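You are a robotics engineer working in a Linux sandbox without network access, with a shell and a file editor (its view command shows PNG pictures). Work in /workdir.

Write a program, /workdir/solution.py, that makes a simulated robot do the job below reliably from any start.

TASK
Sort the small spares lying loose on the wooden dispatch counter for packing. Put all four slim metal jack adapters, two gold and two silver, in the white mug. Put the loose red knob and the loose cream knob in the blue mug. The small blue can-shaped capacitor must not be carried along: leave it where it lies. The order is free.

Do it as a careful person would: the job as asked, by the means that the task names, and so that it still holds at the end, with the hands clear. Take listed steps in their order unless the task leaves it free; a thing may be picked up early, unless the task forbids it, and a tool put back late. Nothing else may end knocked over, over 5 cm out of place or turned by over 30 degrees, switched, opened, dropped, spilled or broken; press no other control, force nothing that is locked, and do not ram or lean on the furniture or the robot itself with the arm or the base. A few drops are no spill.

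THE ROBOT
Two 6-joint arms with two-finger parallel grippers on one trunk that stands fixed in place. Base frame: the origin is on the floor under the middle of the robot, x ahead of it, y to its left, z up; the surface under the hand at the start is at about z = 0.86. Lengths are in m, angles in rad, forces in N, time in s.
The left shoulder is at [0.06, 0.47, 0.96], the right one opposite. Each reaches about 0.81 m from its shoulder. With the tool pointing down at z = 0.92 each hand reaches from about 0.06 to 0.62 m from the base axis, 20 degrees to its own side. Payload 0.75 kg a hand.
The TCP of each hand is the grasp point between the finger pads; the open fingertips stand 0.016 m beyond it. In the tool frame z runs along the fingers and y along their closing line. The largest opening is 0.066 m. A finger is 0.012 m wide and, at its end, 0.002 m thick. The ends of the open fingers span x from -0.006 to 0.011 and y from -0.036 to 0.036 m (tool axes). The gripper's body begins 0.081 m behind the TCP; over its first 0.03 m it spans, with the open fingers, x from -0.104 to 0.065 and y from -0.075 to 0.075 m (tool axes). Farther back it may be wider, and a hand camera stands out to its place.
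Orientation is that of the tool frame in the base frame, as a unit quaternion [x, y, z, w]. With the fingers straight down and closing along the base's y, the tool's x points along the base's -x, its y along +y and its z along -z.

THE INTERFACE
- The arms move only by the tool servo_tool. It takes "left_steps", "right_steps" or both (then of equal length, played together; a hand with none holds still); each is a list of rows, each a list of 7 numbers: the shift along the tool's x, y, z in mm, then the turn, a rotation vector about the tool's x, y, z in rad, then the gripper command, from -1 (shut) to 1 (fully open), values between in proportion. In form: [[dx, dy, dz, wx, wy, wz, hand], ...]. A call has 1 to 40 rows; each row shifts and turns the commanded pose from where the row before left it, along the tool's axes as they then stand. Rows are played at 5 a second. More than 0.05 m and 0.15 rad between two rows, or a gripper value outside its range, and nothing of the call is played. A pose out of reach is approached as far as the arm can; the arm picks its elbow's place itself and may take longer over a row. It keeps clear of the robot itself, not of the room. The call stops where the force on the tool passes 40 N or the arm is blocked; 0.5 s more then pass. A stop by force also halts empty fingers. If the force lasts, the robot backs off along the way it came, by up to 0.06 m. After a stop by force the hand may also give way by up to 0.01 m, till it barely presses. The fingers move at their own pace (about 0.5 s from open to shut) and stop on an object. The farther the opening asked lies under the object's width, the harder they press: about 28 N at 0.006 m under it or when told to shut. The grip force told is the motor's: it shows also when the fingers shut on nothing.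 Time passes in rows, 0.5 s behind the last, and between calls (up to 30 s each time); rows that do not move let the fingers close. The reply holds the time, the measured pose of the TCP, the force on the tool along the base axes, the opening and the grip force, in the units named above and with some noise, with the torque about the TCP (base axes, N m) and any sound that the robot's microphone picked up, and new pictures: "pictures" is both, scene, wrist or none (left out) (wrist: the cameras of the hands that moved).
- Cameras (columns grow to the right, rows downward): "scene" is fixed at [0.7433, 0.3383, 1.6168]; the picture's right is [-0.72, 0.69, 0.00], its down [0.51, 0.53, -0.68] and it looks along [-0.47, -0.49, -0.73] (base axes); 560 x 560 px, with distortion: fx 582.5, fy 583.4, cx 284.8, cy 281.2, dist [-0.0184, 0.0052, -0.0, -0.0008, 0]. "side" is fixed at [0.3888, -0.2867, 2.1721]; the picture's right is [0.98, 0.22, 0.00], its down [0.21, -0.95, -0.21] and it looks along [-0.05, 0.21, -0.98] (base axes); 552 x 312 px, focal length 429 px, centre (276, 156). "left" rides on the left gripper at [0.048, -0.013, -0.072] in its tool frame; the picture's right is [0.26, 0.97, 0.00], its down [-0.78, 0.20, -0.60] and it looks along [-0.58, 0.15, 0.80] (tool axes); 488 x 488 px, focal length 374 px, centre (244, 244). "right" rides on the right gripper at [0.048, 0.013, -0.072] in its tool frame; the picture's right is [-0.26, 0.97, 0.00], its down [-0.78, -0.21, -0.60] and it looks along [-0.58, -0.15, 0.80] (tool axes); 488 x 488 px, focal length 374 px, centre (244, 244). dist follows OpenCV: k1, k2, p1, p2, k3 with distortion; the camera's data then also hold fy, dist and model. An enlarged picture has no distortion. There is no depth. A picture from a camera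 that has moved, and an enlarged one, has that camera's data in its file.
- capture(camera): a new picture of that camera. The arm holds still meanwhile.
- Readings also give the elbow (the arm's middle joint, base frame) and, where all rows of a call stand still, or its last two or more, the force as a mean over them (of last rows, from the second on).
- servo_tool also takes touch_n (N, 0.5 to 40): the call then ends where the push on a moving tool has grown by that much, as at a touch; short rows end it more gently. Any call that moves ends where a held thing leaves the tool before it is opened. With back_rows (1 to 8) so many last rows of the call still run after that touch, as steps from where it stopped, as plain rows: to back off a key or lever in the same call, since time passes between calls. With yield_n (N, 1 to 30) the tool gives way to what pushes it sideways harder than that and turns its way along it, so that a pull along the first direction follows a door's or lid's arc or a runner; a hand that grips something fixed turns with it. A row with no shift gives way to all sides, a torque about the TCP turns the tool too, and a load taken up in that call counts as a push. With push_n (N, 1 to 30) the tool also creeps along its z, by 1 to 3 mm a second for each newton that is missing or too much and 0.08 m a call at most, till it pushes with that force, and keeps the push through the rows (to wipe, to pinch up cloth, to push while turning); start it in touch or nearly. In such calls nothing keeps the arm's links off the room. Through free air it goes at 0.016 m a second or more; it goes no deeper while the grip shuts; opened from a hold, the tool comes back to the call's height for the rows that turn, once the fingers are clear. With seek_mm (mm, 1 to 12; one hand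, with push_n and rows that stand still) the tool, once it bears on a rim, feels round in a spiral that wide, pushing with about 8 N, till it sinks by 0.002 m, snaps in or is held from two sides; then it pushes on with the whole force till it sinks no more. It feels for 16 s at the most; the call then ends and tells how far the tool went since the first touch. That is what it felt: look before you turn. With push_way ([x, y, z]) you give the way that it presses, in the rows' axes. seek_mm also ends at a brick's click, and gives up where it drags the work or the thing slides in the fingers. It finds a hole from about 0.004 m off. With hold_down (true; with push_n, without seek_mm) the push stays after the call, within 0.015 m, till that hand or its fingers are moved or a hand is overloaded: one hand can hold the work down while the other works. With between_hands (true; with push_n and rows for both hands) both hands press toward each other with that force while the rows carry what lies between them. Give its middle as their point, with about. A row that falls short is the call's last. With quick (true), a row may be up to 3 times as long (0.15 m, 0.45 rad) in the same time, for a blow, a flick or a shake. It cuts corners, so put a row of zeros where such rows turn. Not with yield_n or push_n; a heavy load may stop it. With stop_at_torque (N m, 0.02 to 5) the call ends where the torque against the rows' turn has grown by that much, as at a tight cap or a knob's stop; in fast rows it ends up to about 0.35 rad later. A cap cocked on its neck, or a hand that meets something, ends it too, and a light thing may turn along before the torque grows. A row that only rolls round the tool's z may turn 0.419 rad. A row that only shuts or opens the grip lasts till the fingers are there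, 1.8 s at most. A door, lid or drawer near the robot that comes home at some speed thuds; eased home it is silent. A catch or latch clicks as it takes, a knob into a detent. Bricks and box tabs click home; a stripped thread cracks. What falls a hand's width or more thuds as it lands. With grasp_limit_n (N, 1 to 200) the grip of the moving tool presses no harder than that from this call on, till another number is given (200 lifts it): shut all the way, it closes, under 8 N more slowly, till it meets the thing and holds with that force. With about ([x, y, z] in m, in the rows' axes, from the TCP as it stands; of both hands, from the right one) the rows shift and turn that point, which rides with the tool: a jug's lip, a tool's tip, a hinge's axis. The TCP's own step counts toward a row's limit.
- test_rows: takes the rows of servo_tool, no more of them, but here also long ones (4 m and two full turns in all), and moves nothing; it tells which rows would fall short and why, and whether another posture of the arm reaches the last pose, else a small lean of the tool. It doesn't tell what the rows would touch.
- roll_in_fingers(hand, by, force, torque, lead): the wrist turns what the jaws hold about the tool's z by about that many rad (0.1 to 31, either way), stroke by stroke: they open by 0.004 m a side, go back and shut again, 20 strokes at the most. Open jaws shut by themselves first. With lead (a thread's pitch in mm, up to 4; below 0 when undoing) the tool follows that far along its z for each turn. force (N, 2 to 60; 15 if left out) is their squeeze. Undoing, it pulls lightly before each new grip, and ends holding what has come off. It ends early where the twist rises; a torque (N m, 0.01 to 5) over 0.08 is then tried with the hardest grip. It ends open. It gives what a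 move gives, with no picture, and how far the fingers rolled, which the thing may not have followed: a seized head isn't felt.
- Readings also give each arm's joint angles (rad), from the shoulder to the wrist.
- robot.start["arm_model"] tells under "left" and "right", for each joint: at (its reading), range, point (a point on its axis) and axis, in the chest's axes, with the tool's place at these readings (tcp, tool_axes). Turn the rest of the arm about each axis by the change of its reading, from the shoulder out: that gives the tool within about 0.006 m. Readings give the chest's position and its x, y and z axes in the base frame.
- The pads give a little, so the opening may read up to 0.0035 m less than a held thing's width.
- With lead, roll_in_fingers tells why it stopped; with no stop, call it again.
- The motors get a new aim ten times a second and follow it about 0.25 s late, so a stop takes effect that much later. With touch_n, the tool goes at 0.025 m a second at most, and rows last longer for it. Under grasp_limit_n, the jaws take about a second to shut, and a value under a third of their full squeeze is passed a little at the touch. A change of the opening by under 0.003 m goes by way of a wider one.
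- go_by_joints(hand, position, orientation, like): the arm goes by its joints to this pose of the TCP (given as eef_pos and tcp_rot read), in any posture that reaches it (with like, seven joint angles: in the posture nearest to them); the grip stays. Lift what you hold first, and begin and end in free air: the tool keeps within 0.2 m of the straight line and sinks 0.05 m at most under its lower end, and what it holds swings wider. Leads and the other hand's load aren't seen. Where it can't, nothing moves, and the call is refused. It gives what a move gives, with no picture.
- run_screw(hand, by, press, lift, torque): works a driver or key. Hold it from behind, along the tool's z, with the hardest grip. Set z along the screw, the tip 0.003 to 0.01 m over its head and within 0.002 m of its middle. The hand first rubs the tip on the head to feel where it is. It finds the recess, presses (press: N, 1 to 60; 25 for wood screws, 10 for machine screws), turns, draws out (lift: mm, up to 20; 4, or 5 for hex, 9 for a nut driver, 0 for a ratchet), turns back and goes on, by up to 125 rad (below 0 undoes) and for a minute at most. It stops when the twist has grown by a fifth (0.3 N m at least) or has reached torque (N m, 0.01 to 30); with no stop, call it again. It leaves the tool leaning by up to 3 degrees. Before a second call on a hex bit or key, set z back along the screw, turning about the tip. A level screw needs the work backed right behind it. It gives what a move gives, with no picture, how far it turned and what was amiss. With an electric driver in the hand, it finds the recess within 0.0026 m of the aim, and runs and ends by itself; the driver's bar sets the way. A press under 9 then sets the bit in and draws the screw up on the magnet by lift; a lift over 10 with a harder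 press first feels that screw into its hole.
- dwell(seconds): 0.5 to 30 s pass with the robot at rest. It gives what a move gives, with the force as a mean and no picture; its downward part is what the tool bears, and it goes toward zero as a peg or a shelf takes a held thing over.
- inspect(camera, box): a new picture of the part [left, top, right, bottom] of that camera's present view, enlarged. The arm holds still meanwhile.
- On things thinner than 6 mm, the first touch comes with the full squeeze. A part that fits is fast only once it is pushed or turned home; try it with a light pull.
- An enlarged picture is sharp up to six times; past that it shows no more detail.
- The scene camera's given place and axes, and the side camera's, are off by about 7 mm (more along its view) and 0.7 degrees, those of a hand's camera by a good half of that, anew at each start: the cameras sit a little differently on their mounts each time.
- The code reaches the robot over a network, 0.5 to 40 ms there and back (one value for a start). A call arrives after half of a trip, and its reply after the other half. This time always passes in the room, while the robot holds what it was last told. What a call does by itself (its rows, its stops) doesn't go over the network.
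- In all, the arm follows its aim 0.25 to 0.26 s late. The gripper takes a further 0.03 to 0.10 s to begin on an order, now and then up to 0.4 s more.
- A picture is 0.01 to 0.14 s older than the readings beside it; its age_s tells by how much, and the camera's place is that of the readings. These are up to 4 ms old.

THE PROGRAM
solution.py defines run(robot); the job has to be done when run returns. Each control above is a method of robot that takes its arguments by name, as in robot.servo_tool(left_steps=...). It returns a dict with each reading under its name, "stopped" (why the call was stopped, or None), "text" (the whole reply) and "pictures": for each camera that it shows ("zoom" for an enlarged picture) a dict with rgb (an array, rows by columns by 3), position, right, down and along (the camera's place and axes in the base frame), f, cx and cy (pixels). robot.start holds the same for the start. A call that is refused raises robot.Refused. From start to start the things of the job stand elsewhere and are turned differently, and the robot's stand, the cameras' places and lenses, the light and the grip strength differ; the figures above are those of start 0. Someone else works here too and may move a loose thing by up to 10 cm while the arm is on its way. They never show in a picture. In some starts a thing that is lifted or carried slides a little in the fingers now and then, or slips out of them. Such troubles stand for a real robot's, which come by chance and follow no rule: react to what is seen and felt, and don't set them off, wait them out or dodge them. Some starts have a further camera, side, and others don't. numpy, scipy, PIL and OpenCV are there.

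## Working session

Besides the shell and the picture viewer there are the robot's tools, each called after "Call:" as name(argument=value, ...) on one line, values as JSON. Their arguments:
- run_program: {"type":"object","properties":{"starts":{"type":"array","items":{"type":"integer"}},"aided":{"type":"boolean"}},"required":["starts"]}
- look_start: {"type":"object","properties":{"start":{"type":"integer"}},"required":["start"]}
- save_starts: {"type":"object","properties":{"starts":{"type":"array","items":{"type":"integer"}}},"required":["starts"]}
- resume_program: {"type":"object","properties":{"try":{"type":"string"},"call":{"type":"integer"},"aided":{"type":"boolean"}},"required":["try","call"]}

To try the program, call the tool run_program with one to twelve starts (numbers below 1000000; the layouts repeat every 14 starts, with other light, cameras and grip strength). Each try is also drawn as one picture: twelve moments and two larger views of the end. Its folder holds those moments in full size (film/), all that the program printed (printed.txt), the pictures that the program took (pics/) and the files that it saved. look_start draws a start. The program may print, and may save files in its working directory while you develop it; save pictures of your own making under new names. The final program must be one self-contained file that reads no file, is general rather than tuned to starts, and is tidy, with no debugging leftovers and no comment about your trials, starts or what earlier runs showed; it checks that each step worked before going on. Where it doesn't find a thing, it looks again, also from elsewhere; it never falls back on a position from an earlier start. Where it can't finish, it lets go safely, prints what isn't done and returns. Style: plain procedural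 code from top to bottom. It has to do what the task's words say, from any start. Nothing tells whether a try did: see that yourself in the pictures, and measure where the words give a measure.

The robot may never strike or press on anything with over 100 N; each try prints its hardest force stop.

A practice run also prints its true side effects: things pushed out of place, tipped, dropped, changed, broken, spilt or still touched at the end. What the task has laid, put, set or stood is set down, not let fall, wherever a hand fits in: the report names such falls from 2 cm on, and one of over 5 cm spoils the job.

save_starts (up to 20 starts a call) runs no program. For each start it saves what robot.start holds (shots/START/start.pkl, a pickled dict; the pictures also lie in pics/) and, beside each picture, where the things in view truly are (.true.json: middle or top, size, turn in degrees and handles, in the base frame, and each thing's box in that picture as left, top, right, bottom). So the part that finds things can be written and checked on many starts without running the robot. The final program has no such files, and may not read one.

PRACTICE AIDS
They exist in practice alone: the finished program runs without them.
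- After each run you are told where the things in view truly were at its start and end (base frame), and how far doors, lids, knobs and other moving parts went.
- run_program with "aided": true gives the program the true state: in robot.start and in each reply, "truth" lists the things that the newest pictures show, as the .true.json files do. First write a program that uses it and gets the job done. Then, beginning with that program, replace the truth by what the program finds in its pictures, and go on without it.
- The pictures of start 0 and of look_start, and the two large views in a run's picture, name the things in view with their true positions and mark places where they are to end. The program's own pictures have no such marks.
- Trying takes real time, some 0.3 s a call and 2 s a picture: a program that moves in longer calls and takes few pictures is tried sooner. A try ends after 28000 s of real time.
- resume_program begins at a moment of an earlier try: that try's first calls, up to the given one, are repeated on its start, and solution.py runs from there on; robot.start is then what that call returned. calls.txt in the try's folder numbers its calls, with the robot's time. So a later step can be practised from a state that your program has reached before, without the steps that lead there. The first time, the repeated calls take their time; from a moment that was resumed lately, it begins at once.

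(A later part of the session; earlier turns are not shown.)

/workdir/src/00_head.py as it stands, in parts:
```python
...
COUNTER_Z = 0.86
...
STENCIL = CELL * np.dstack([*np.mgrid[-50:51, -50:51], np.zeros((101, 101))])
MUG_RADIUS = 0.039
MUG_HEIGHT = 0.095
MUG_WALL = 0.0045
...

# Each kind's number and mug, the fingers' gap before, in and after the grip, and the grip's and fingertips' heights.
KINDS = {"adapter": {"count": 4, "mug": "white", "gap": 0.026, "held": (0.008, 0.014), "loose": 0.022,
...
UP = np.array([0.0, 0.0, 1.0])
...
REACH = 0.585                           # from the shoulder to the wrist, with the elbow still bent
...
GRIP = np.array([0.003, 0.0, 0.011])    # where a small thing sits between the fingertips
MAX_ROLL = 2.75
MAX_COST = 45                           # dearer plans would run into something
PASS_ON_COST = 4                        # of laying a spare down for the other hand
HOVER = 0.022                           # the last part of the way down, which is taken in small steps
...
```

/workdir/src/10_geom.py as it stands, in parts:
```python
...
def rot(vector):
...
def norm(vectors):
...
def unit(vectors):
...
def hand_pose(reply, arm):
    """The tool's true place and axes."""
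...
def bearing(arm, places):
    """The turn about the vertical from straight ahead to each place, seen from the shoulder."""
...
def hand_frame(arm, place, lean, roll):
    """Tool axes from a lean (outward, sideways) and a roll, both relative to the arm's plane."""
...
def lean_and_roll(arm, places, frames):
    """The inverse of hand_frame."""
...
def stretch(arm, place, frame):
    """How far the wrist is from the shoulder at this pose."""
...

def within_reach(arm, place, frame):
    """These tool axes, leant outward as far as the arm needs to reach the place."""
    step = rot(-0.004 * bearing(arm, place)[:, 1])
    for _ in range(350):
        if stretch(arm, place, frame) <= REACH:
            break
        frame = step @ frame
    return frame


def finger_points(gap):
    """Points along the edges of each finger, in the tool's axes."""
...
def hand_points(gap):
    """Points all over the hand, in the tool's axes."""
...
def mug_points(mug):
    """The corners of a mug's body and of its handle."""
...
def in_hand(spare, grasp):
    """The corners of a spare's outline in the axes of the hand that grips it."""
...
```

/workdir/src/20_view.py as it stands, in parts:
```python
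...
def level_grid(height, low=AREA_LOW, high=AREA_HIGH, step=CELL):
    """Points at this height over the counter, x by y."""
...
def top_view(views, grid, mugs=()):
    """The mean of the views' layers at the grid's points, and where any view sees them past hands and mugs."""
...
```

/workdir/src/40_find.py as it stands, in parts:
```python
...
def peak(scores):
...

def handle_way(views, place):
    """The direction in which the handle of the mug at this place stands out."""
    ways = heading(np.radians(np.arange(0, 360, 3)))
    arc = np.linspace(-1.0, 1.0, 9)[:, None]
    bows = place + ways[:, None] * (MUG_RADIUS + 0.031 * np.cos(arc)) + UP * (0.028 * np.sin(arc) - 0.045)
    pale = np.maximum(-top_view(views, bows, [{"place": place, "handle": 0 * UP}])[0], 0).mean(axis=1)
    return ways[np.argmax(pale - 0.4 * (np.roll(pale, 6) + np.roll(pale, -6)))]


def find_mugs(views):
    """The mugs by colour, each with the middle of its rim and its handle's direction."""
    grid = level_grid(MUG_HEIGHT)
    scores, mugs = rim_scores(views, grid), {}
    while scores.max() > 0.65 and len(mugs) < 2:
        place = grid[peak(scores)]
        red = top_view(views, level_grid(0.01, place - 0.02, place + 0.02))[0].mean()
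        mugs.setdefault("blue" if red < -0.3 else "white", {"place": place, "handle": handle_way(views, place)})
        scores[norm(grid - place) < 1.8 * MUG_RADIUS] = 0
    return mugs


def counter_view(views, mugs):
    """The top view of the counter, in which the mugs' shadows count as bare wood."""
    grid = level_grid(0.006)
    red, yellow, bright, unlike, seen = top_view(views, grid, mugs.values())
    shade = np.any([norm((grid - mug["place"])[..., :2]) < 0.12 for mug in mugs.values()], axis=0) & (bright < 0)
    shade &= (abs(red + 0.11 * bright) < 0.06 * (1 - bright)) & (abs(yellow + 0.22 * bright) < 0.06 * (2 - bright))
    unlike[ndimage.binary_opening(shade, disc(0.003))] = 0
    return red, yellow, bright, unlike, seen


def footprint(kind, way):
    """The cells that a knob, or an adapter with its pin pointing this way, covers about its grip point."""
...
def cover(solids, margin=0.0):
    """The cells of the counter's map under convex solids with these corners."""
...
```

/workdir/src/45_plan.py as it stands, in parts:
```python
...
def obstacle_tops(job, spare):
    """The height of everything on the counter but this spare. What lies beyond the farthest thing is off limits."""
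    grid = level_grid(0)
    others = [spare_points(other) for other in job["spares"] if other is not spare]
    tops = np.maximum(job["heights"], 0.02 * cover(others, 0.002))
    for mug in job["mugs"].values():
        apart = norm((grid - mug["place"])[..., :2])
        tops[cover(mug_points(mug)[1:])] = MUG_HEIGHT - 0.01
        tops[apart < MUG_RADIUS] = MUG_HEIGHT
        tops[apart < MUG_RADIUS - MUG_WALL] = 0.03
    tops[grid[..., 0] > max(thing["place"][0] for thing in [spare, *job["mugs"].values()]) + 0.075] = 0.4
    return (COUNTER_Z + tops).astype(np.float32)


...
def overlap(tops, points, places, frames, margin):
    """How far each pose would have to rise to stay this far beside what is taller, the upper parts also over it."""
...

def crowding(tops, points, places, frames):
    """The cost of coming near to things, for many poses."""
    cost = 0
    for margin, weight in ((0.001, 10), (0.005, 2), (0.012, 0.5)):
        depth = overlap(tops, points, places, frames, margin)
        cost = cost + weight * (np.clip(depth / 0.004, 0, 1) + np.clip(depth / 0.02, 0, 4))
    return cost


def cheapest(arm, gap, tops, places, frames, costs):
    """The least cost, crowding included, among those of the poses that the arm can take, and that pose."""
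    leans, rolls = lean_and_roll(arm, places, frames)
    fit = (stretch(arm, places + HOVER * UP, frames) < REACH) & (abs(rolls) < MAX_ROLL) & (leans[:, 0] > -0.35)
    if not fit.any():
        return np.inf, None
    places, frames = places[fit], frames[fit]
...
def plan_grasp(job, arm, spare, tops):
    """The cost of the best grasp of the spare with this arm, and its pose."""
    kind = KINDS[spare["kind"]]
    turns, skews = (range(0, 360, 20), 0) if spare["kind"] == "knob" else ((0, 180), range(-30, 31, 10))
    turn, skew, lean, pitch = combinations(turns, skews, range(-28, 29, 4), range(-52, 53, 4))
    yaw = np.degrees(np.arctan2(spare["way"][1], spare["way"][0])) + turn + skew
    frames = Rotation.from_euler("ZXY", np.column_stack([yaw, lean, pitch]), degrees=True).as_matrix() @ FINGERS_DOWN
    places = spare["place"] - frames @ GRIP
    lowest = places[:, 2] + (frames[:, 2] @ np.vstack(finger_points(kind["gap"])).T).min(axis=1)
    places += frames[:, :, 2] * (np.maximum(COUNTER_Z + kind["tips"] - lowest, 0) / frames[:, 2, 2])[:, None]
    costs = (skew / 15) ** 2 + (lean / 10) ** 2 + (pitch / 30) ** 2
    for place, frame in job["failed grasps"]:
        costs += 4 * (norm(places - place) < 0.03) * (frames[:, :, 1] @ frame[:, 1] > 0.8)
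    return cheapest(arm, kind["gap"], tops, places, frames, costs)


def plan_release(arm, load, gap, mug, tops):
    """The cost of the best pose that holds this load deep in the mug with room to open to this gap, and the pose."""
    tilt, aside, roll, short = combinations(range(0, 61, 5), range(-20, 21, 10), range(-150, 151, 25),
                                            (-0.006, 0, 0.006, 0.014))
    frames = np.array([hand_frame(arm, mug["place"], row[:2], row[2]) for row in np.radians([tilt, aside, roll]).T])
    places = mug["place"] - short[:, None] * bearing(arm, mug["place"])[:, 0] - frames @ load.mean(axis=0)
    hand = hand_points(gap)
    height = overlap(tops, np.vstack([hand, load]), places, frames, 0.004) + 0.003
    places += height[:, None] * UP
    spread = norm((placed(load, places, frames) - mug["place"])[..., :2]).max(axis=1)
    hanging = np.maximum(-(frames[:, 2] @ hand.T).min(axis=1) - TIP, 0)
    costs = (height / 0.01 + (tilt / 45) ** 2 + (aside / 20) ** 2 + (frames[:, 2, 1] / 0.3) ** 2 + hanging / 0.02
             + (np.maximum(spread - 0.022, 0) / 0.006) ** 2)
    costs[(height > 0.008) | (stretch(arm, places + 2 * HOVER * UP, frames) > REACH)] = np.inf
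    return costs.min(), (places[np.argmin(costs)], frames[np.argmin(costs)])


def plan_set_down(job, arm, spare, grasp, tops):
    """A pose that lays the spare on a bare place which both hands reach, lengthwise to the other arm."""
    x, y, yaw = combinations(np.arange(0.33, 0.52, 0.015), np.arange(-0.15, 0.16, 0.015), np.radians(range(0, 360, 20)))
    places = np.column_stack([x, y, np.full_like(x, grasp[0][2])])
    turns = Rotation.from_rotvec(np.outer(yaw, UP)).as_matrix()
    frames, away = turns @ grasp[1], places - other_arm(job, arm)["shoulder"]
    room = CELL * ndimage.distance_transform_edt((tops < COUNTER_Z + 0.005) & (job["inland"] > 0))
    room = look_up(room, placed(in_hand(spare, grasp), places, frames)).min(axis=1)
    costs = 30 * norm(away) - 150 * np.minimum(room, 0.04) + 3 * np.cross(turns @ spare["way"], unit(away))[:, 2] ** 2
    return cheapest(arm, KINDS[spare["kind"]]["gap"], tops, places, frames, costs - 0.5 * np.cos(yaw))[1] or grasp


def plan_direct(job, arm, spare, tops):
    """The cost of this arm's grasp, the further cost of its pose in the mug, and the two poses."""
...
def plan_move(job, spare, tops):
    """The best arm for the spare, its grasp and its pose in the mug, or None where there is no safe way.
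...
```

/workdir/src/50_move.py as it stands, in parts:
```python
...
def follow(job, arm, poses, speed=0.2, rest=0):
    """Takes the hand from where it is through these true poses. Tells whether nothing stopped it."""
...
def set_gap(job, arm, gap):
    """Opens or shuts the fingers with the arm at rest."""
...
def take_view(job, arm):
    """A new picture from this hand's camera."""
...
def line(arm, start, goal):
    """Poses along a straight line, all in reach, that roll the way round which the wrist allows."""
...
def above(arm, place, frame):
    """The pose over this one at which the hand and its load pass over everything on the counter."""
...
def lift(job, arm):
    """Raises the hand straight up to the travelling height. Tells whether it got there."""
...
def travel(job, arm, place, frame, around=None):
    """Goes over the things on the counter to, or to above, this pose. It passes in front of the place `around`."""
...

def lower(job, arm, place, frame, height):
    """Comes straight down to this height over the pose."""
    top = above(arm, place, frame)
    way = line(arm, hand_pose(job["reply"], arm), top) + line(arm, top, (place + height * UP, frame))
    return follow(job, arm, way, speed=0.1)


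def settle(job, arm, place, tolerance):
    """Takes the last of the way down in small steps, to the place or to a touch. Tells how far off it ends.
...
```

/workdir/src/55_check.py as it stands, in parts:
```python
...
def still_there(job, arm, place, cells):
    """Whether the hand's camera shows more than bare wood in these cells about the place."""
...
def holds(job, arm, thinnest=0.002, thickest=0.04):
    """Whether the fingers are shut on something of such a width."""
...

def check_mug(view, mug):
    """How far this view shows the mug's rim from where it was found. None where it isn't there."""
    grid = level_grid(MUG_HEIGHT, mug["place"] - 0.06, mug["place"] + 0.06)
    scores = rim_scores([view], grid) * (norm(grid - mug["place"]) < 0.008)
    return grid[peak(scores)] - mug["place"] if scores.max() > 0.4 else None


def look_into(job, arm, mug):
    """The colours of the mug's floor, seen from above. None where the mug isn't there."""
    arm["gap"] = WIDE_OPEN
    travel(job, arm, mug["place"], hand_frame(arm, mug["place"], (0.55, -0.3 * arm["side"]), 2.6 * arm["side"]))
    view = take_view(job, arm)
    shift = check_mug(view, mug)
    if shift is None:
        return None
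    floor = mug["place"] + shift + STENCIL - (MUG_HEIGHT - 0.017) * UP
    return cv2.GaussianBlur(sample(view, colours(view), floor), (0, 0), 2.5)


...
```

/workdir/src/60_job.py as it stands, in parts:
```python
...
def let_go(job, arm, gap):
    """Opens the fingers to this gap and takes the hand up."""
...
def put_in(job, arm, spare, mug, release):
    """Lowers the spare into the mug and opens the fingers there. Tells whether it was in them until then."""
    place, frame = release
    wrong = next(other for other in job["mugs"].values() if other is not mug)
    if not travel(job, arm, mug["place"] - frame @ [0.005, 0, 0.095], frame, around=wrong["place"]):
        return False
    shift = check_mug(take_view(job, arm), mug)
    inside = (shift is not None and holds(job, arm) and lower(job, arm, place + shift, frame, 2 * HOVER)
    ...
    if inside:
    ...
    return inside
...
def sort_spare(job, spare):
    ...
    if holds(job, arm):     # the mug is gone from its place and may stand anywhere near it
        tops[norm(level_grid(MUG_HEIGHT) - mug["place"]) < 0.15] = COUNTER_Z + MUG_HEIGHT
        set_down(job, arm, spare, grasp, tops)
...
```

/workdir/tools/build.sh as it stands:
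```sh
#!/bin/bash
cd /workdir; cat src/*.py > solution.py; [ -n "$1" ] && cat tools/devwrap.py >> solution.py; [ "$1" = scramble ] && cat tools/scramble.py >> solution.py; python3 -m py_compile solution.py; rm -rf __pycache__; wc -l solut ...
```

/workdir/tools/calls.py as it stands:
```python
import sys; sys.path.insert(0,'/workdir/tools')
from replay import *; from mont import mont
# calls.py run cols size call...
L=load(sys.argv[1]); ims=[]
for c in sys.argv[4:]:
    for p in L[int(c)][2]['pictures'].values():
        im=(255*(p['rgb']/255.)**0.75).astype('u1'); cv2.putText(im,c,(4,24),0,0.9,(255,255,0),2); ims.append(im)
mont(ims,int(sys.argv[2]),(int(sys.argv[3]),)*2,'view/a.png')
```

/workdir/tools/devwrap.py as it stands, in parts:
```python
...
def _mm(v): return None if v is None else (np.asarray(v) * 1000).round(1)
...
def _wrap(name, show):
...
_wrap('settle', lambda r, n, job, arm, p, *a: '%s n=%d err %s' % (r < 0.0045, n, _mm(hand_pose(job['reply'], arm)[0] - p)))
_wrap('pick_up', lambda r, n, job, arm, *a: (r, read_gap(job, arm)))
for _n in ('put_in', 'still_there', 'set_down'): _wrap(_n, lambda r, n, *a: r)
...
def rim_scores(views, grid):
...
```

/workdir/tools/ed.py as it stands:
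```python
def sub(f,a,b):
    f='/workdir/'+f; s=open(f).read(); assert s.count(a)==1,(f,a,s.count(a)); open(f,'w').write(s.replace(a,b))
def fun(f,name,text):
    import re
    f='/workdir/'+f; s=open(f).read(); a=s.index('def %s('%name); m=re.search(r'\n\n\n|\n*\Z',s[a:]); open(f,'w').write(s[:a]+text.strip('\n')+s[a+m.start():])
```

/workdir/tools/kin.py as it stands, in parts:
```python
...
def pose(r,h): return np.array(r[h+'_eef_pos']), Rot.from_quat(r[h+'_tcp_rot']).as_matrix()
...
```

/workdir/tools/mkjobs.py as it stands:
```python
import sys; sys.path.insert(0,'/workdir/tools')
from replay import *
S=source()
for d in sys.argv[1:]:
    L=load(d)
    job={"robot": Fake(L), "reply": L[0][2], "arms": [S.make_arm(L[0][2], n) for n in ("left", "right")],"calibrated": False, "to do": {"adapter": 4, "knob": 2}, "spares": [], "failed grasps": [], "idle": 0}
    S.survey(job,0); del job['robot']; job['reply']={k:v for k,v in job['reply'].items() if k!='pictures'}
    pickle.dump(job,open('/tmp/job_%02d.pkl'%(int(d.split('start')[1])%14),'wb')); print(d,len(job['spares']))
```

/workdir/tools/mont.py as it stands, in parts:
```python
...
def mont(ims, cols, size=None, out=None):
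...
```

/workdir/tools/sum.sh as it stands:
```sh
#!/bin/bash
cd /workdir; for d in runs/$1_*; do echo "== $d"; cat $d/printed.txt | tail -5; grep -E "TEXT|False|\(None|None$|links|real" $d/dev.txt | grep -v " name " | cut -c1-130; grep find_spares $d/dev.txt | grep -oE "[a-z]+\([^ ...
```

```bash
cd /workdir
cat > tools/t_bite.py <<'E'
import sys,re; sys.path.insert(0,'/workdir/tools')
from replay import *
S=source(); R=[]
for d in sorted(glob.glob('runs/'+sys.argv[1]+'_*/cal.pkl')):
    d=d.split('/')[1]
    try: L=pickle.load(open(f'runs/{d}/log.pkl','rb'))
    except Exception: continue
    arms=arms_of(S,d,L); txt=open(f'runs/{d}/dev.txt').read().split('SCRAMBLED')[-1].split('\n'); cur=None
    for l in txt:
        m=re.match(r'\[(\d+) .*plan_move (gold|silver|adapter)\S* (\w+)',l)
        if m: cur=(int(m[1]),m[3])
        m=re.match(r'\[(\d+) .*pick_up \((\w+)',l)
        if m and cur:
            a=arms[cur[1]]; n=a['name']
            for c in range(cur[0]+1,int(m[1])):
                if L[c][0]=='servo_tool' and n+'_steps' in L[c][1] and L[c][1][n+'_steps'][-1][6]==-1:
                    p,f=S.hand_pose(L[c-1][2],a); h=(p+f@[.003,0,.016])[2]-.86
                    R.append(((.0062-h)/-f[2,2]*1000,abs(np.degrees(np.arcsin(f[2,1]))),abs(np.degrees(np.arcsin(f[2,0]))),1000*((p+np.vstack(S.finger_points(L[c-1][2][n+'_finger_gap']))@f.T)[:,2].min()-.86),L[c][2][n+'_finger_gap']*1000,L[c-1][2][n+'_force'][2],m[2],d)); break
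            cur=None
R.sort(); print(len(R),'bite lean pitch lowest gap fz')
for r in R[:22]+[r for r in R[22:] if r[6]=='False']: print('%5.1f %3.0f %3.0f %5.1f %5.1f %5.1f %s %s'%r)
print(np.percentile([r[3] for r in R],[0,5,50,95,100]))
E
python3 tools/t_bite.py '0[01]*'; for s in 128 131 138; do echo == $s; sed -n '/SCRAMBLED/,$p' runs/013_start$s/dev.txt | grep -E "find_mugs|False|TEXT|None$" | grep -v " name " | cut -c1-130; grep -m1 find_mugs runs/013_start$s/dev.txt; grep "SCRAMBLE " runs/013_start$s/dev.txt | cut -d' ' -f4- | tr '\n' ';'; echo;  grep check_mug runs/013_start$s/dev.txt | sed 's/ t=.*array(//; s/, *0.\]).*//' | tr -d ' ' | tr '\n' ' '; done; python3 tools/calls.py 013_start134 3 400 260 308 503
```

```text
231 bite lean pitch lowest gap fz
 -7.8  24  43   1.4  11.2   6.4 True 009_start77
 -6.5  24  36   1.8  13.3   5.7 True 013_start134
 -6.2  20  41   2.2   0.1   4.6 False 013_start134
 -6.0  23  31   2.6  11.7  25.9 True 008_start58
 -5.8  27  28   1.3   0.1   4.3 False 013_start134
 -4.6  23  33   1.2  11.0   5.3 True 010_start98
 -3.0  17  28   2.0  11.2   8.3 True 011_start104
 -2.9  28   3   1.5   9.8   6.0 False 013_start134
 -2.7  20  19   1.8  11.2   5.5 True 011_start101
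 -2.5  28  15   0.1   0.0   0.8 False 013_start134
 -2.4  19  27   1.2  11.1   5.0 True 010_start86
 -2.3  24  11   1.4  10.9   5.1 True 010_start92
 -2.3   8  48   2.0  11.0   4.8 True 013_start138
 -1.7  15  28   1.5  11.3   5.2 True 008_start65
 -1.2  23  11   0.4  11.4   4.7 True 009_start78
 -1.0  10  36   1.5  11.3   6.3 True 013_start135
 -0.8  23  11   0.2  11.4   3.3 True 007_start50
 -0.2  12  31   0.7  11.2   4.6 True 013_start128
  0.0   8  29   1.8  11.1   9.7 True 011_start104
  0.3  12   6   2.4  11.5  33.1 False 008_start58
  0.3  12   8   2.0  11.1   5.2 True 010_start98
  0.4   4  31   2.2  11.7   5.2 False 011_start110
  3.5   0   0   2.7  11.6  22.2 False 008_start58
  3.7   3   9   1.0  11.2   7.1 False 010_start98
  5.5   0   0   0.6   0.2   5.8 False 007_start50
[-0.524 -0.003  1.179  2.475  4.796]
== 128
[150 t=268.5] find_mugs {'blue': ([559.0, 78.0], -81), 'white': ([581.0, -270.0], 156)}
[316 t=541.7] find_mugs {'blue': ([560.0, 78.0], -84), 'white': ([581.0, -271.0], 156)}
[30 t=48.6] find_mugs {'blue': ([560.0, 77.0], -81), 'white': ([579.0, -272.0], 156)}
mug adapter(507,-294,93)0.89;shadow adapter(574,-345,-101)0.85;drop knob(443,-78,-162)0.83;drop adapter(438,57,-77)0.80;none knob shadow;shadow adapter(601,-359,-95)0.71;
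[32[-1.,0. [49[0.,0. [105[0.,0. [152[-1.,-1. [162[-1.,-1. [173[-3.,-2. [184[-1.,-1. [194[-2.,-1. [205[-1.,-1. [216[-2.,-1. [219[1.,-2. [229[-0.,0. [239[-0.,-2. [250[0.,0. [261[-2.,-1. [263[-0.,0. [275[1.,1. [286[-0.,0. == 131
[100 t=185.3] find_mugs {'blue': ([582.0, 35.0], 147)}
[100 t=185.3] survey (False, 0, None)
[130 t=241.1] find_mugs {'blue': ([582.0, 35.0], 147), 'white': ([579.0, -264.0], -93)}
[305 t=521.0] find_mugs {'blue': ([582.0, 34.0], 147), 'white': ([580.0, -254.0], -99)}
[30 t=48.9] find_mugs {'blue': ([582.0, 32.0], 147), 'white': ([577.0, -264.0], -87)}
none adapter shadow;none adapter shadow;none adapter shadow;drop knob(471,-224,91)0.78;mug adapter(522,-204,-63)0.76;
[48[-1.,-1. [132[-4.,-1. [144[-1.,1. [155[-3.,-1. [166[-1.,1. [178[-4.,2. [188[-1.,4. [200[-3.,2. [211[-1.,4. [224[-2.,7. [227[0.,-2. [238[1.,-2. [248[1.,-2. [251[-1.,-2. [263[-3.,-3. [275[0.,-3. == 138
[102 t=185.8] find_mugs {'blue': ([553.0, 12.0], 93), 'white': ([576.0, -210.0], -90)}
[267 t=469.8] find_mugs {'blue': ([554.0, 12.0], 93), 'white': ([576.0, -210.0], -87)}
[30 t=48.9] find_mugs {'blue': ([552.0, 14.0], 93), 'white': ([568.0, -213.0], -90)}
drop adapter(402,125,12)0.85;none adapter shadow;mug knob(521,-238,-46)0.82;none knob shadow;
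[51[-1.,-1. [104[0.,0. [114[0.,0. [125[0.,0. [135[0.,0. [145[0.,0. [155[1.,0. [166[0.,0. [170[2.,1. [182[1.,1. [192[1.,1. [203[1.,0. [214[0.,0. [216[-1.,0. [227[0.,1. [237[0.,0. 
```

View /workdir/view/a.png

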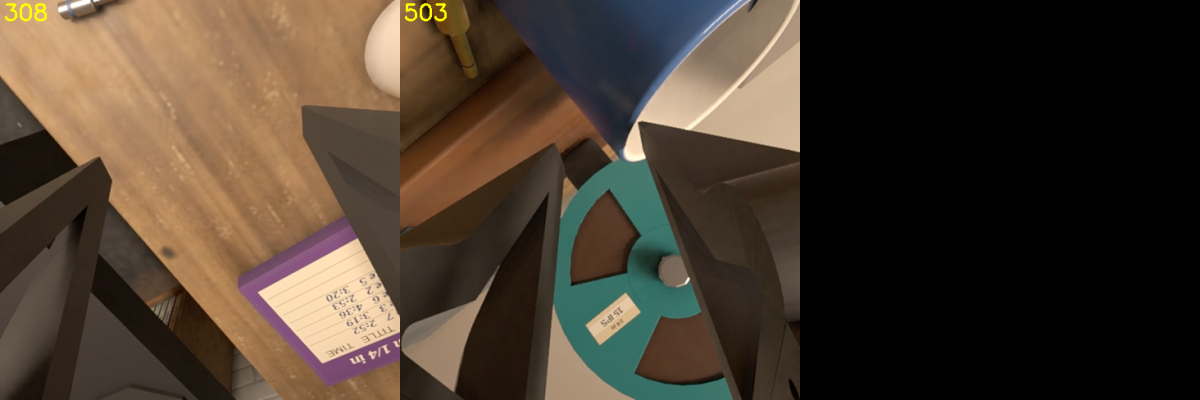

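```bash
cd /workdir; cat > /tmp/q.py <<'E'
import sys; sys.path.insert(0,'/workdir/tools')
from replay import *; from mont import mont
S=source(); d='013_start134'; L=load(d); arms=arms_of(S,d,L); a=arms['right']
p,f=S.hand_pose(L[307][2],a); print(p,f[:,2])
for dist in (.66,.70,.72,.73,.74,.75,.76):
    m=np.r_[a['shoulder'][:2]+dist*np.array([.73,.683]),.955]; p,f=S.above(a,m,S.hand_frame(a,m,(0.55,0.3),-2.6)); print(dist,p,np.degrees(np.hstack(S.lean_and_roll(a,p,f))),S.stretch(a,p,f))
d='013_start131'; ims=[]
for views in surveys(S,d):
    grid=S.level_grid(S.MUG_HEIGHT,np.array([.52,-.325]),np.array([.64,-.205])); sc=S.rim_scores(views,grid); print(sc.max(),grid[S.peak(sc)],[ (round(float(S.rim_scores([v],grid).max()),2),*(grid[S.peak(S.rim_scores([v],grid))][:2]*1000).round().astype(int).tolist()) for v in views if S.rim_scores([v],grid).max()>.5])
    b=S.top_view(views,grid)[2]; ims.append(np.dstack([np.clip(100+90*b,0,255)]*3).astype('u1'))
L=load(d); arms=arms_of(S,d,L)
for c in (132,144,146,155):
    if L[c][0]!='capture': continue
    v=view_at(S,arms,L,c); b=S.top_view([v],grid)[2]; ims.append(np.dstack([np.clip(100+90*b,0,255)]*3).astype('u1'))
mont(ims,4,(330,330),'view/a.png')
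E
python3 /tmp/q.py
```

```text
[ 0.472 -0.104  1.06 ] [ 0.035  0.248 -0.968]
0.66 [ 0.542 -0.019  1.011] [  35.731   17.454 -148.286] 0.5847084057913353
0.7 [0.571 0.008 1.04 ] [  50.774   18.754 -145.681] 0.5848702984822177
0.72 [0.586 0.022 1.061] [  60.226   19.912 -143.857] 0.5847484131114976
0.73 [0.593 0.029 1.073] [  65.691   20.732 -142.711] 0.5846481180781314
0.74 [0.6   0.035 1.085] [  71.994   21.844 -141.284] 0.5846024806216071
0.75 [0.608 0.042 1.098] [  79.961   23.562 -139.273] 0.5847918852713646
0.76 [0.615 0.049 1.117] [ 75.578 142.697 -30.834] 0.732917149327745
0.7212457757247122 [ 0.579 -0.263  0.955] [(0.85, 584, -268), (0.8, 579, -262), (0.79, 579, -263), (0.98, 582, -262), (0.87, 578, -263), (0.67, 581, -264)]
0.6588076139751233 [ 0.579 -0.264  0.955] [(0.52, 583, -263), (0.77, 580, -264), (0.87, 579, -264), (0.97, 581, -262), (0.89, 578, -262), (0.67, 581, -264)]
0.7886795847039474 [ 0.579 -0.264  0.955] [(0.81, 579, -262), (0.75, 580, -263), (0.86, 578, -264), (1.0, 578, -261), (0.81, 576, -262), (0.78, 578, -265)]
0.8277599133943256 [ 0.58  -0.254  0.955] [(0.84, 581, -255), (0.73, 582, -255), (1.0, 578, -255), (0.94, 581, -254), (0.87, 581, -255), (0.74, 581, -255)]
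```

View /workdir/view/a.png

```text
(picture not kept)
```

```bash
cd /workdir; cat > tools/t_rim.py <<'E'
import sys,re; sys.path.insert(0,'/workdir/tools')
from replay import *
cv2.setNumThreads(1)
S=source()
for d in sys.argv[1:]:
    L=load(d); arms=arms_of(S,d,L); views=[view_at(S,arms,L,c) for c in range(31) if L[c][0]=='capture'][:14]
    grid=S.level_grid(S.MUG_HEIGHT); sc=S.rim_scores(views,grid); out=[]
    for k in range(3):
        p=grid[S.peak(sc)]; s0=sc.max(); sc[S.norm(grid-p)<.07]=0
        hs=np.arange(.088,.1021,.001); v=[S.rim_scores(views,S.level_grid(h,p-.06,p+.06)).max() for h in hs]
        g=S.level_grid(.095,p-.06,p+.06); one=np.sort([(S.rim_scores([w],g)*(S.norm(g-p)<.006)).max() for w in views])[::-1]
        out.append('%.2f h%3.0f %.2f top3 %.2f'%(s0,1000*hs[np.argmax(v)],max(v),one[:3].mean()))
    print(d[4:],' | '.join(out),(p[:2]*1000).round(),flush=True)
E
(python3 tools/t_rim.py $(ls runs | grep ^013) 010_start89 011_start103 > /tmp/a.txt & python3 tools/t_rim.py $(ls runs | grep ^012) > /tmp/b.txt; wait); cat /tmp/a.txt /tmp/b.txt; python3 - <<'E'
import json,glob
for s in range(14):
    t=json.load(open(glob.glob(f'/workdir/shots/{s}/pics/*scene*.true.json')[0]))
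    print(s,[(x['size'],x['foot_top_z']) for x in (t if isinstance(t,list) else t['things']) if x['name']=='mug'][:1],end='; ')
E
```

```text
start128 1.00 h 94 1.00 top3 1.00 | 0.83 h 94 0.83 top3 0.95 | 0.68 h 96 0.68 top3 0.31 [261.  85.]
start130 1.00 h 94 1.00 top3 1.00 | 0.95 h 95 0.95 top3 0.89 | 0.62 h 97 0.67 top3 0.19 [ 363. -428.]
start131 1.00 h 95 1.00 top3 1.00 | 0.72 h100 0.83 top3 0.90 | 0.58 h 91 0.68 top3 0.19 [ 379. -438.]
start134 1.00 h 95 1.00 top3 1.00 | 0.93 h 95 0.93 top3 0.99 | 0.60 h 99 0.61 top3 0.21 [ 458. -499.]
start135 1.00 h 95 1.00 top3 1.00 | 0.93 h102 0.98 top3 0.98 | 0.62 h 88 0.66 top3 0.20 [260. 254.]
start138 1.00 h 97 1.00 top3 1.00 | 0.96 h 97 0.99 top3 0.98 | 0.50 h 96 0.62 top3 0.16 [ 483. -488.]
start89 1.00 h 94 1.00 top3 1.00 | 0.84 h 94 0.88 top3 0.98 | 0.58 h 90 0.67 top3 0.19 [ 389. -434.]
start103 0.98 h 93 1.00 top3 1.00 | 0.85 h 94 0.90 top3 0.94 | 0.68 h 94 0.71 top3 0.21 [ 383. -437.]
start112 0.99 h 97 1.00 top3 1.00 | 0.86 h 97 0.92 top3 0.92 | 0.47 h 89 0.66 top3 0.11 [ 282. -369.]
start113 0.99 h 96 1.00 top3 1.00 | 0.92 h 97 0.98 top3 0.88 | 0.55 h 98 0.57 top3 0.18 [ 470. -485.]
start115 1.00 h 95 1.00 top3 1.00 | 0.87 h 94 0.92 top3 0.94 | 0.61 h 96 0.47 top3 0.22 [ 263. -253.]
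start117 1.00 h 94 1.00 top3 1.00 | 0.79 h 93 0.83 top3 0.95 | 0.65 h 88 0.70 top3 0.20 [ 385. -436.]
start118 1.00 h 94 1.00 top3 1.00 | 0.96 h 96 0.97 top3 0.92 | 0.60 h100 0.67 top3 0.23 [ 356. -447.]
start119 1.00 h 94 1.00 top3 1.00 | 0.91 h102 0.97 top3 0.94 | 0.51 h 93 0.65 top3 0.15 [ 271. -110.]
start122 1.00 h 94 1.00 top3 1.00 | 0.95 h 93 0.99 top3 1.00 | 0.64 h102 0.66 top3 0.21 [ 466. -489.]
start123 1.00 h 94 1.00 top3 1.00 | 0.94 h 96 0.95 top3 0.98 | 0.61 h 89 0.65 top3 0.20 [ 260. -255.]
start124 0.99 h 96 1.00 top3 1.00 | 0.89 h 97 0.98 top3 0.96 | 0.49 h 96 0.55 top3 0.31 [265. 167.]
start125 0.99 h 93 1.00 top3 1.00 | 0.96 h 99 0.98 top3 0.99 | 0.61 h 95 0.61 top3 0.18 [ 374. -435.]
0 [([0.116, 0.078, 0.095], [0.86, 0.955])]; 1 [([0.116, 0.078, 0.095], [0.86, 0.955])]; 2 [([0.116, 0.078, 0.095], [0.86, 0.955])]; 3 [([0.116, 0.078, 0.095], [0.86, 0.955])]; 4 [([0.116, 0.078, 0.095], [0.86, 0.955])]; 5 [([0.116, 0.078, 0.095], [0.86, 0.955])]; 6 [([0.116, 0.078, 0.095], [0.86, 0.955])]; 7 [([0.116, 0.078, 0.095], [0.86, 0.955])]; 8 [([0.116, 0.078, 0.095], [0.86, 0.955])]; 9 [([0.116, 0.078, 0.095], [0.86, 0.955])]; 10 [([0.116, 0.078, 0.095], [0.86, 0.955])]; 11 [([0.116, 0.078, 0.095], [0.86, 0.955])]; 12 [([0.116, 0.078, 0.095], [0.86, 0.955])]; 13 [([0.116, 0.078, 0.095], [0.86, 0.955])]; 
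```

```bash
cd /workdir; cp -r src src_v4; cat > /tmp/e.py <<'E'
import sys; sys.path.insert(0,'/workdir/tools')
from ed import *
H,G,V,C,F,P,M,K,J=['src/'+n+'.py' for n in '00_head 10_geom 20_view 30_calib 40_find 45_plan 50_move 55_check 60_job'.split()]
fun(G,'within_reach','''
def within_reach(arm, place, frame):
    """These tool axes, leant outward as far as the arm needs to reach the place."""
    step = rot(-0.004 * bearing(arm, place)[:, 1])
    while stretch(arm, place, frame) > REACH and frame[2, 2] < -np.cos(MAX_LEAN):
        frame = step @ frame
    return frame
''')
sub(H,'MAX_ROLL = 2.75\n','MAX_LEAN = 1.2\nMAX_ROLL = 2.75\n')
s=open('/workdir/'+H).read(); a=s.index("# Each kind's"); b=s.index('UP = np')
open('/workdir/'+H,'w').write(s[:a]+'''# Each kind's number and mug, and the heights of its grip point and of the fingertips over the counter.
# Then the fingers' gap on the way down, just before the grip, in the grip and for letting go.
KINDS = {"adapter": {"count": 4, "mug": "white", "grip": 0.0062, "tips": 0.001,
                     "gap": 0.026, "snug": 0.017, "held": (0.008, 0.014), "loose": 0.022},
         "knob": {"count": 2, "mug": "blue", "grip": 0.01, "tips": 0.0045,
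                  "gap": 0.038, "snug": 0.031, "held": (0.01, 0.03), "loose": 0.032}}

'''+s[b:])
sub(H,'MAX_COST = 45                           # dearer plans would run into something','MAX_COST = 45                           # dearer plans are too cramped to try')
s=open('/workdir/'+K).read(); a=s.index('def check_mug'); b=s.index('def look_into'); open('/workdir/'+K,'w').write(s[:a]+s[b:])
sub(F,'def handle_way(','''def check_mug(view, place):
    """How far from this place the view shows a mug's rim. None where it shows none near it."""
    grid = level_grid(MUG_HEIGHT, place - 0.06, place + 0.06)
    scores = rim_scores([view], grid) * (norm(grid - place) < 0.008)
    return grid[peak(scores)] - place if scores.max() > 0.4 else None


def handle_way(''')
fun(F,'find_mugs','''
def find_mugs(views):
    """The mugs by colour, each with the middle of its rim and its handle's direction."""
    grid = level_grid(MUG_HEIGHT)
    scores, mugs = rim_scores(views, grid), {}
    while scores.max() > 0.5 and len(mugs) < 2:
        place = grid[peak(scores)]
        if sum(check_mug(view, place) is not None for view in views) >= 3:
            red = top_view(views, level_grid(0.01, place - 0.02, place + 0.02))[0].mean()
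            mugs.setdefault("blue" if red < -0.3 else "white", {"place": place, "handle": handle_way(views, place)})
        scores[norm(grid - place) < 1.8 * MUG_RADIUS] = 0
    return mugs
''')
sub(K,'''    travel(job, arm, mug["place"], hand_frame(arm, mug["place"], (0.55, -0.3 * arm["side"]), 2.6 * arm["side"]))
    view = take_view(job, arm)
    shift = check_mug(view, mug)
''','''    way = mug["place"] - arm["shoulder"]
    place = arm["shoulder"] + min(norm(way), 0.71) * unit(way)
    travel(job, arm, place, hand_frame(arm, place, (0.55, -0.3 * arm["side"]), 2.6 * arm["side"]))
    view = take_view(job, arm)
    shift = check_mug(view, mug["place"])
''')
sub(J,'check_mug(take_view(job, arm), mug)','check_mug(take_view(job, arm), mug["place"])')
sub(P,'''        apart = norm((grid - mug["place"])[..., :2])
        tops[cover(mug_points(mug)[1:])] = MUG_HEIGHT - 0.01
        tops[apart < MUG_RADIUS] = MUG_HEIGHT
        tops[apart < MUG_RADIUS - MUG_WALL] = 0.03
''','''        tops[cover(mug_points(mug)[1:])] = MUG_HEIGHT - 0.01
        tops[near_mug(mug, MUG_RADIUS)] = MUG_HEIGHT
''')
sub(F,'def counter_view(','''def near_mug(mug, radius):
    """The cells of the counter's map within this radius of the mug's axis."""
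    return norm(level_grid(MUG_HEIGHT) - mug["place"]) < radius


def counter_view(''')
sub(F,'''    grid = level_grid(0.006)
    red, yellow, bright, unlike, seen = top_view(views, grid, mugs.values())
    shade = np.any([norm((grid - mug["place"])[..., :2]) < 0.12 for mug in mugs.values()], axis=0) & (bright < 0)
''','''    red, yellow, bright, unlike, seen = top_view(views, level_grid(0.006), mugs.values())
    shade = np.any([near_mug(mug, 0.12) for mug in mugs.values()], axis=0) & (bright < 0)
''')
sub(J,'tops[norm(level_grid(MUG_HEIGHT) - mug["place"]) < 0.15]','tops[near_mug(mug, 0.15)]')
sub(P,'''    hand = hand_points(gap)
    height''','''    hand, tops = hand_points(gap), np.where(near_mug(mug, MUG_RADIUS - MUG_WALL), COUNTER_Z + 0.03, tops)
    height''')
sub(P,'''    costs = (height / 0.01 + (tilt / 45) ** 2 + (aside / 20) ** 2 + (frames[:, 2, 1] / 0.3) ** 2 + hanging / 0.02
             + (np.maximum(spread - 0.022, 0) / 0.006) ** 2)
''','''    costs = (height / 0.01 + (tilt / 45) ** 2 + excess(tilt, 45, 5) + (aside / 20) ** 2 + (frames[:, 2, 1] / 0.3) ** 2
             + hanging / 0.02 + excess(spread, 0.022, 0.006))
''')
sub(P,'(skew / 15) ** 2 + (lean / 10) ** 2 + (pitch / 30) ** 2','(skew / 15) ** 2 + (lean / 10) ** 2 + excess(abs(lean), 20, 4) + (pitch / 30) ** 2')
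fun(P,'crowding','''
def crowding(tops, points, places, frames):
    """The cost of coming near to things, for many poses. Touching a tall one is ruled out."""
    tall = np.where(tops > COUNTER_Z + 0.04, tops, 0)
    cost = np.where(overlap(tall, points, places, frames, 0.001) > 0, np.inf, 0)
    for margin, weight in ((0.001, 10), (0.005, 2), (0.012, 0.5)):
        depth = overlap(tops, points, places, frames, margin)
        cost += weight * (np.clip(depth / 0.004, 0, 1) + np.clip(depth / 0.02, 0, 4))
    return cost


def excess(values, free, scale):
    """The cost of values that go beyond a free amount."""
    return (np.maximum(values - free, 0) / scale) ** 2
''')
fun(M,'lower','''
def lower(job, arm, place, frame, height):
    """Comes straight down to this height over the pose. Tells whether it got there."""
    top, goal = above(arm, place, frame), place + height * UP
    way = line(arm, hand_pose(job["reply"], arm), top) + line(arm, top, (goal, frame))
    return follow(job, arm, way, speed=0.1) and norm(hand_pose(job["reply"], arm)[0] - goal) < 0.025
''')
fun(J,'pick_up','''
def grip(job, arm, kind, place, frame):
    """Shuts the fingers. A hand that leans sideways first narrows them, which lets it reach deeper."""
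    if abs(frame[2, 1]) > 0.2:
        set_gap(job, arm, kind["snug"])
        room = (kind["gap"] - kind["snug"]) / 2 * abs(frame[2, 1]) + 0.001
        settle(job, arm, place - frame[:, 2] * room / frame[2, 2], 0.0008)
    set_gap(job, arm, 0)


def pick_up(job, arm, spare, grasp):
    """Grips the spare and lifts it. Tells whether the hand has it."""
    kind = KINDS[spare["kind"]]
    arm["gap"] = kind["gap"]
    body = footprint(spare["kind"], spare["way"]) & (norm(STENCIL) < 0.014)
    if (travel(job, arm, *grasp) and lower(job, arm, *grasp, HOVER) and still_there(job, arm, spare["place"], body)
            and settle(job, arm, grasp[0], 0.0012) < 0.0045):
        grip(job, arm, kind, *grasp)
    if holds(job, arm, *kind["held"]):
        arm["load"] = in_hand(spare, hand_pose(job["reply"], arm))
        if lift(job, arm) and holds(job, arm):
            return True
    job["failed grasps"].append(grasp)
    let_go(job, arm, kind["gap"])
    return False
''')
sub('tools/devwrap.py',"_wrap('pick_up'","_wrap('lower', lambda r, n, job, arm, p, f, h: '%s err %s' % (r, _mm(hand_pose(job['reply'], arm)[0] - p - h * UP)))\n_wrap('pick_up'")
E
python3 /tmp/e.py; awk 'length>120{print FILENAME":"FNR": "length}' src/*.py
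(python3 tools/mkjobs.py 012_start112 012_start113 013_start128 012_start115 013_start130 012_start117 012_start118 > /tmp/a.txt & python3 tools/mkjobs.py 012_start119 013_start134 013_start135 012_start122 012_start123 012_start124 012_start125 > /tmp/b.txt; wait); cat /tmp/a.txt /tmp/b.txt | tr '\n' ' '
cat > tools/t_plans.py <<'E'
import sys; sys.path.insert(0,'/workdir/tools')
from replay import *
S=source()
for f in sorted(glob.glob('/tmp/job_*.pkl')):
    job=pickle.load(open(f,'rb')); out=[]
    for s in list(job['spares']):
        tops=S.obstacle_tops(job,s); pl=S.plan_move(job,s,tops)
        if pl is None: out.append('NONE'); continue
        c=S.plan_direct(job,pl[0],s,tops)
        out.append('%s%s %.0f/%.0f l%.0f%s'%(s['kind'][0],pl[0]['name'][0].upper(),c[0],min(c[1],99),abs(np.degrees(np.arcsin(pl[1][1][2,1]))),'' if pl[2] else ' RELAY'))
        job['spares']=[o for o in job['spares'] if o is not s]
    print(f[-6:-4],' | '.join(out),flush=True)
E
echo; (python3 tools/t_plans.py > /tmp/a.txt & python3 tools/t_mc.py 3 98 0.002 0.012 fall > /tmp/b.txt; wait); cat /tmp/a.txt; grep -v relay /tmp/b.txt
```

```text
012_start112 6 012_start113 6 013_start128 6 012_start115 6 013_start130 6 012_start117 6 012_start118 6 012_start119 6 013_start134 6 013_start135 6 012_start122 6 012_start123 6 012_start124 6 012_start125 6 
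00 aR 0/-1 l0 | aR 2/0 l12 | kL 0/0 l0 | kL 0/0 l0 | aR 1/-1 l4 | aR 0/-1 l0
01 aR 1/-2 l0 | aR 0/-1 l0 | kL 1/2 l4 | kR 0/-0 l0 | aR 0/-1 l0 | aR 0/-1 l4
02 aR 0/-1 l0 | aR 0/-1 l0 | kL 0/-0 l0 | aR 0/-1 l0 | kR 0/6 l0 RELAY | aR 5/-2 l16
03 aR 0/-1 l0 | kR 0/0 l0 | aR 1/-1 l4 | aR 0/-1 l0 | kR 0/0 l0 | aR 0/-1 l0
04 aR 1/-1 l0 | aR 0/-1 l4 | kL 0/0 l0 | kL 0/0 l0 | aR 0/-1 l0 | aR 0/-1 l0
05 aR 0/-1 l0 | aR 0/-1 l0 | aR 0/-2 l0 | aR 0/-1 l0 | kR 0/3 l0 | kL 0/1 l0
06 aR 2/-1 l12 | kR 0/0 l0 | aR 0/-1 l0 | aR 0/-1 l0 | aR 0/-1 l0 | kL 0/2 l0
07 aR 2/1 l0 | aR 0/-0 l0 | kL 0/0 l0 | aR 0/-1 l0 | aR 0/-0 l0 | kL 0/0 l0
08 aR 11/-1 l24 | aR 0/-1 l0 | aR 2/-1 l8 | kL 1/1 l0 | aR 0/-1 l0 | kL 0/1 l0
09 aR 0/-1 l0 | kR 0/3 l0 | aR 0/-1 l0 | aR 5/0 l16 | aR 0/-1 l0 | kL 0/0 l0
10 aR 1/-1 l8 | kL 0/0 l0 | aR 0/-1 l0 | aR 0/-1 l0 | aR 0/-1 l0 | kL 0/0 l0
11 aR 1/-1 l4 | aR 0/-1 l4 | aR 0/-1 l0 | kR 0/-1 l0 | kR 0/-1 l0 | aR 0/-1 l0
12 aR 0/-1 l0 | aR 0/-1 l0 | kL 0/0 l0 | kL 0/0 l0 | aR 0/-1 l0 | aR 0/-1 l0
13 aR 0/-1 l0 | aR 0/-1 l0 | aR 0/-1 l0 | kR 0/0 l0 | kR 2/1 l0 | aR 0/-1 l0
fails 0 of 98 sampled 498 plans w/ overlap [0.005]
```

```bash
cd /workdir; cat > /tmp/e.py <<'E'
import sys; sys.path.insert(0,'/workdir/tools')
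from ed import *
sub('src/45_plan.py','''    return cheapest(arm, KINDS[spare["kind"]]["gap"], tops, places, frames, costs - 0.5 * np.cos(yaw))[1] or grasp
''','''    cost, pose = cheapest(arm, KINDS[spare["kind"]]["gap"], tops, places, frames, costs - 0.5 * np.cos(yaw))
    return pose if np.isfinite(cost) else grasp
''')
E
python3 /tmp/e.py; sed -i 's/grep -v " name "/grep -vE " name |check_mug|calibrate .True|survey .True"/' tools/sum.sh; rm -f final_candidate.txt; tools/build.sh dev; python3 -c "import solution"
```

```text
1060 solution.py
```

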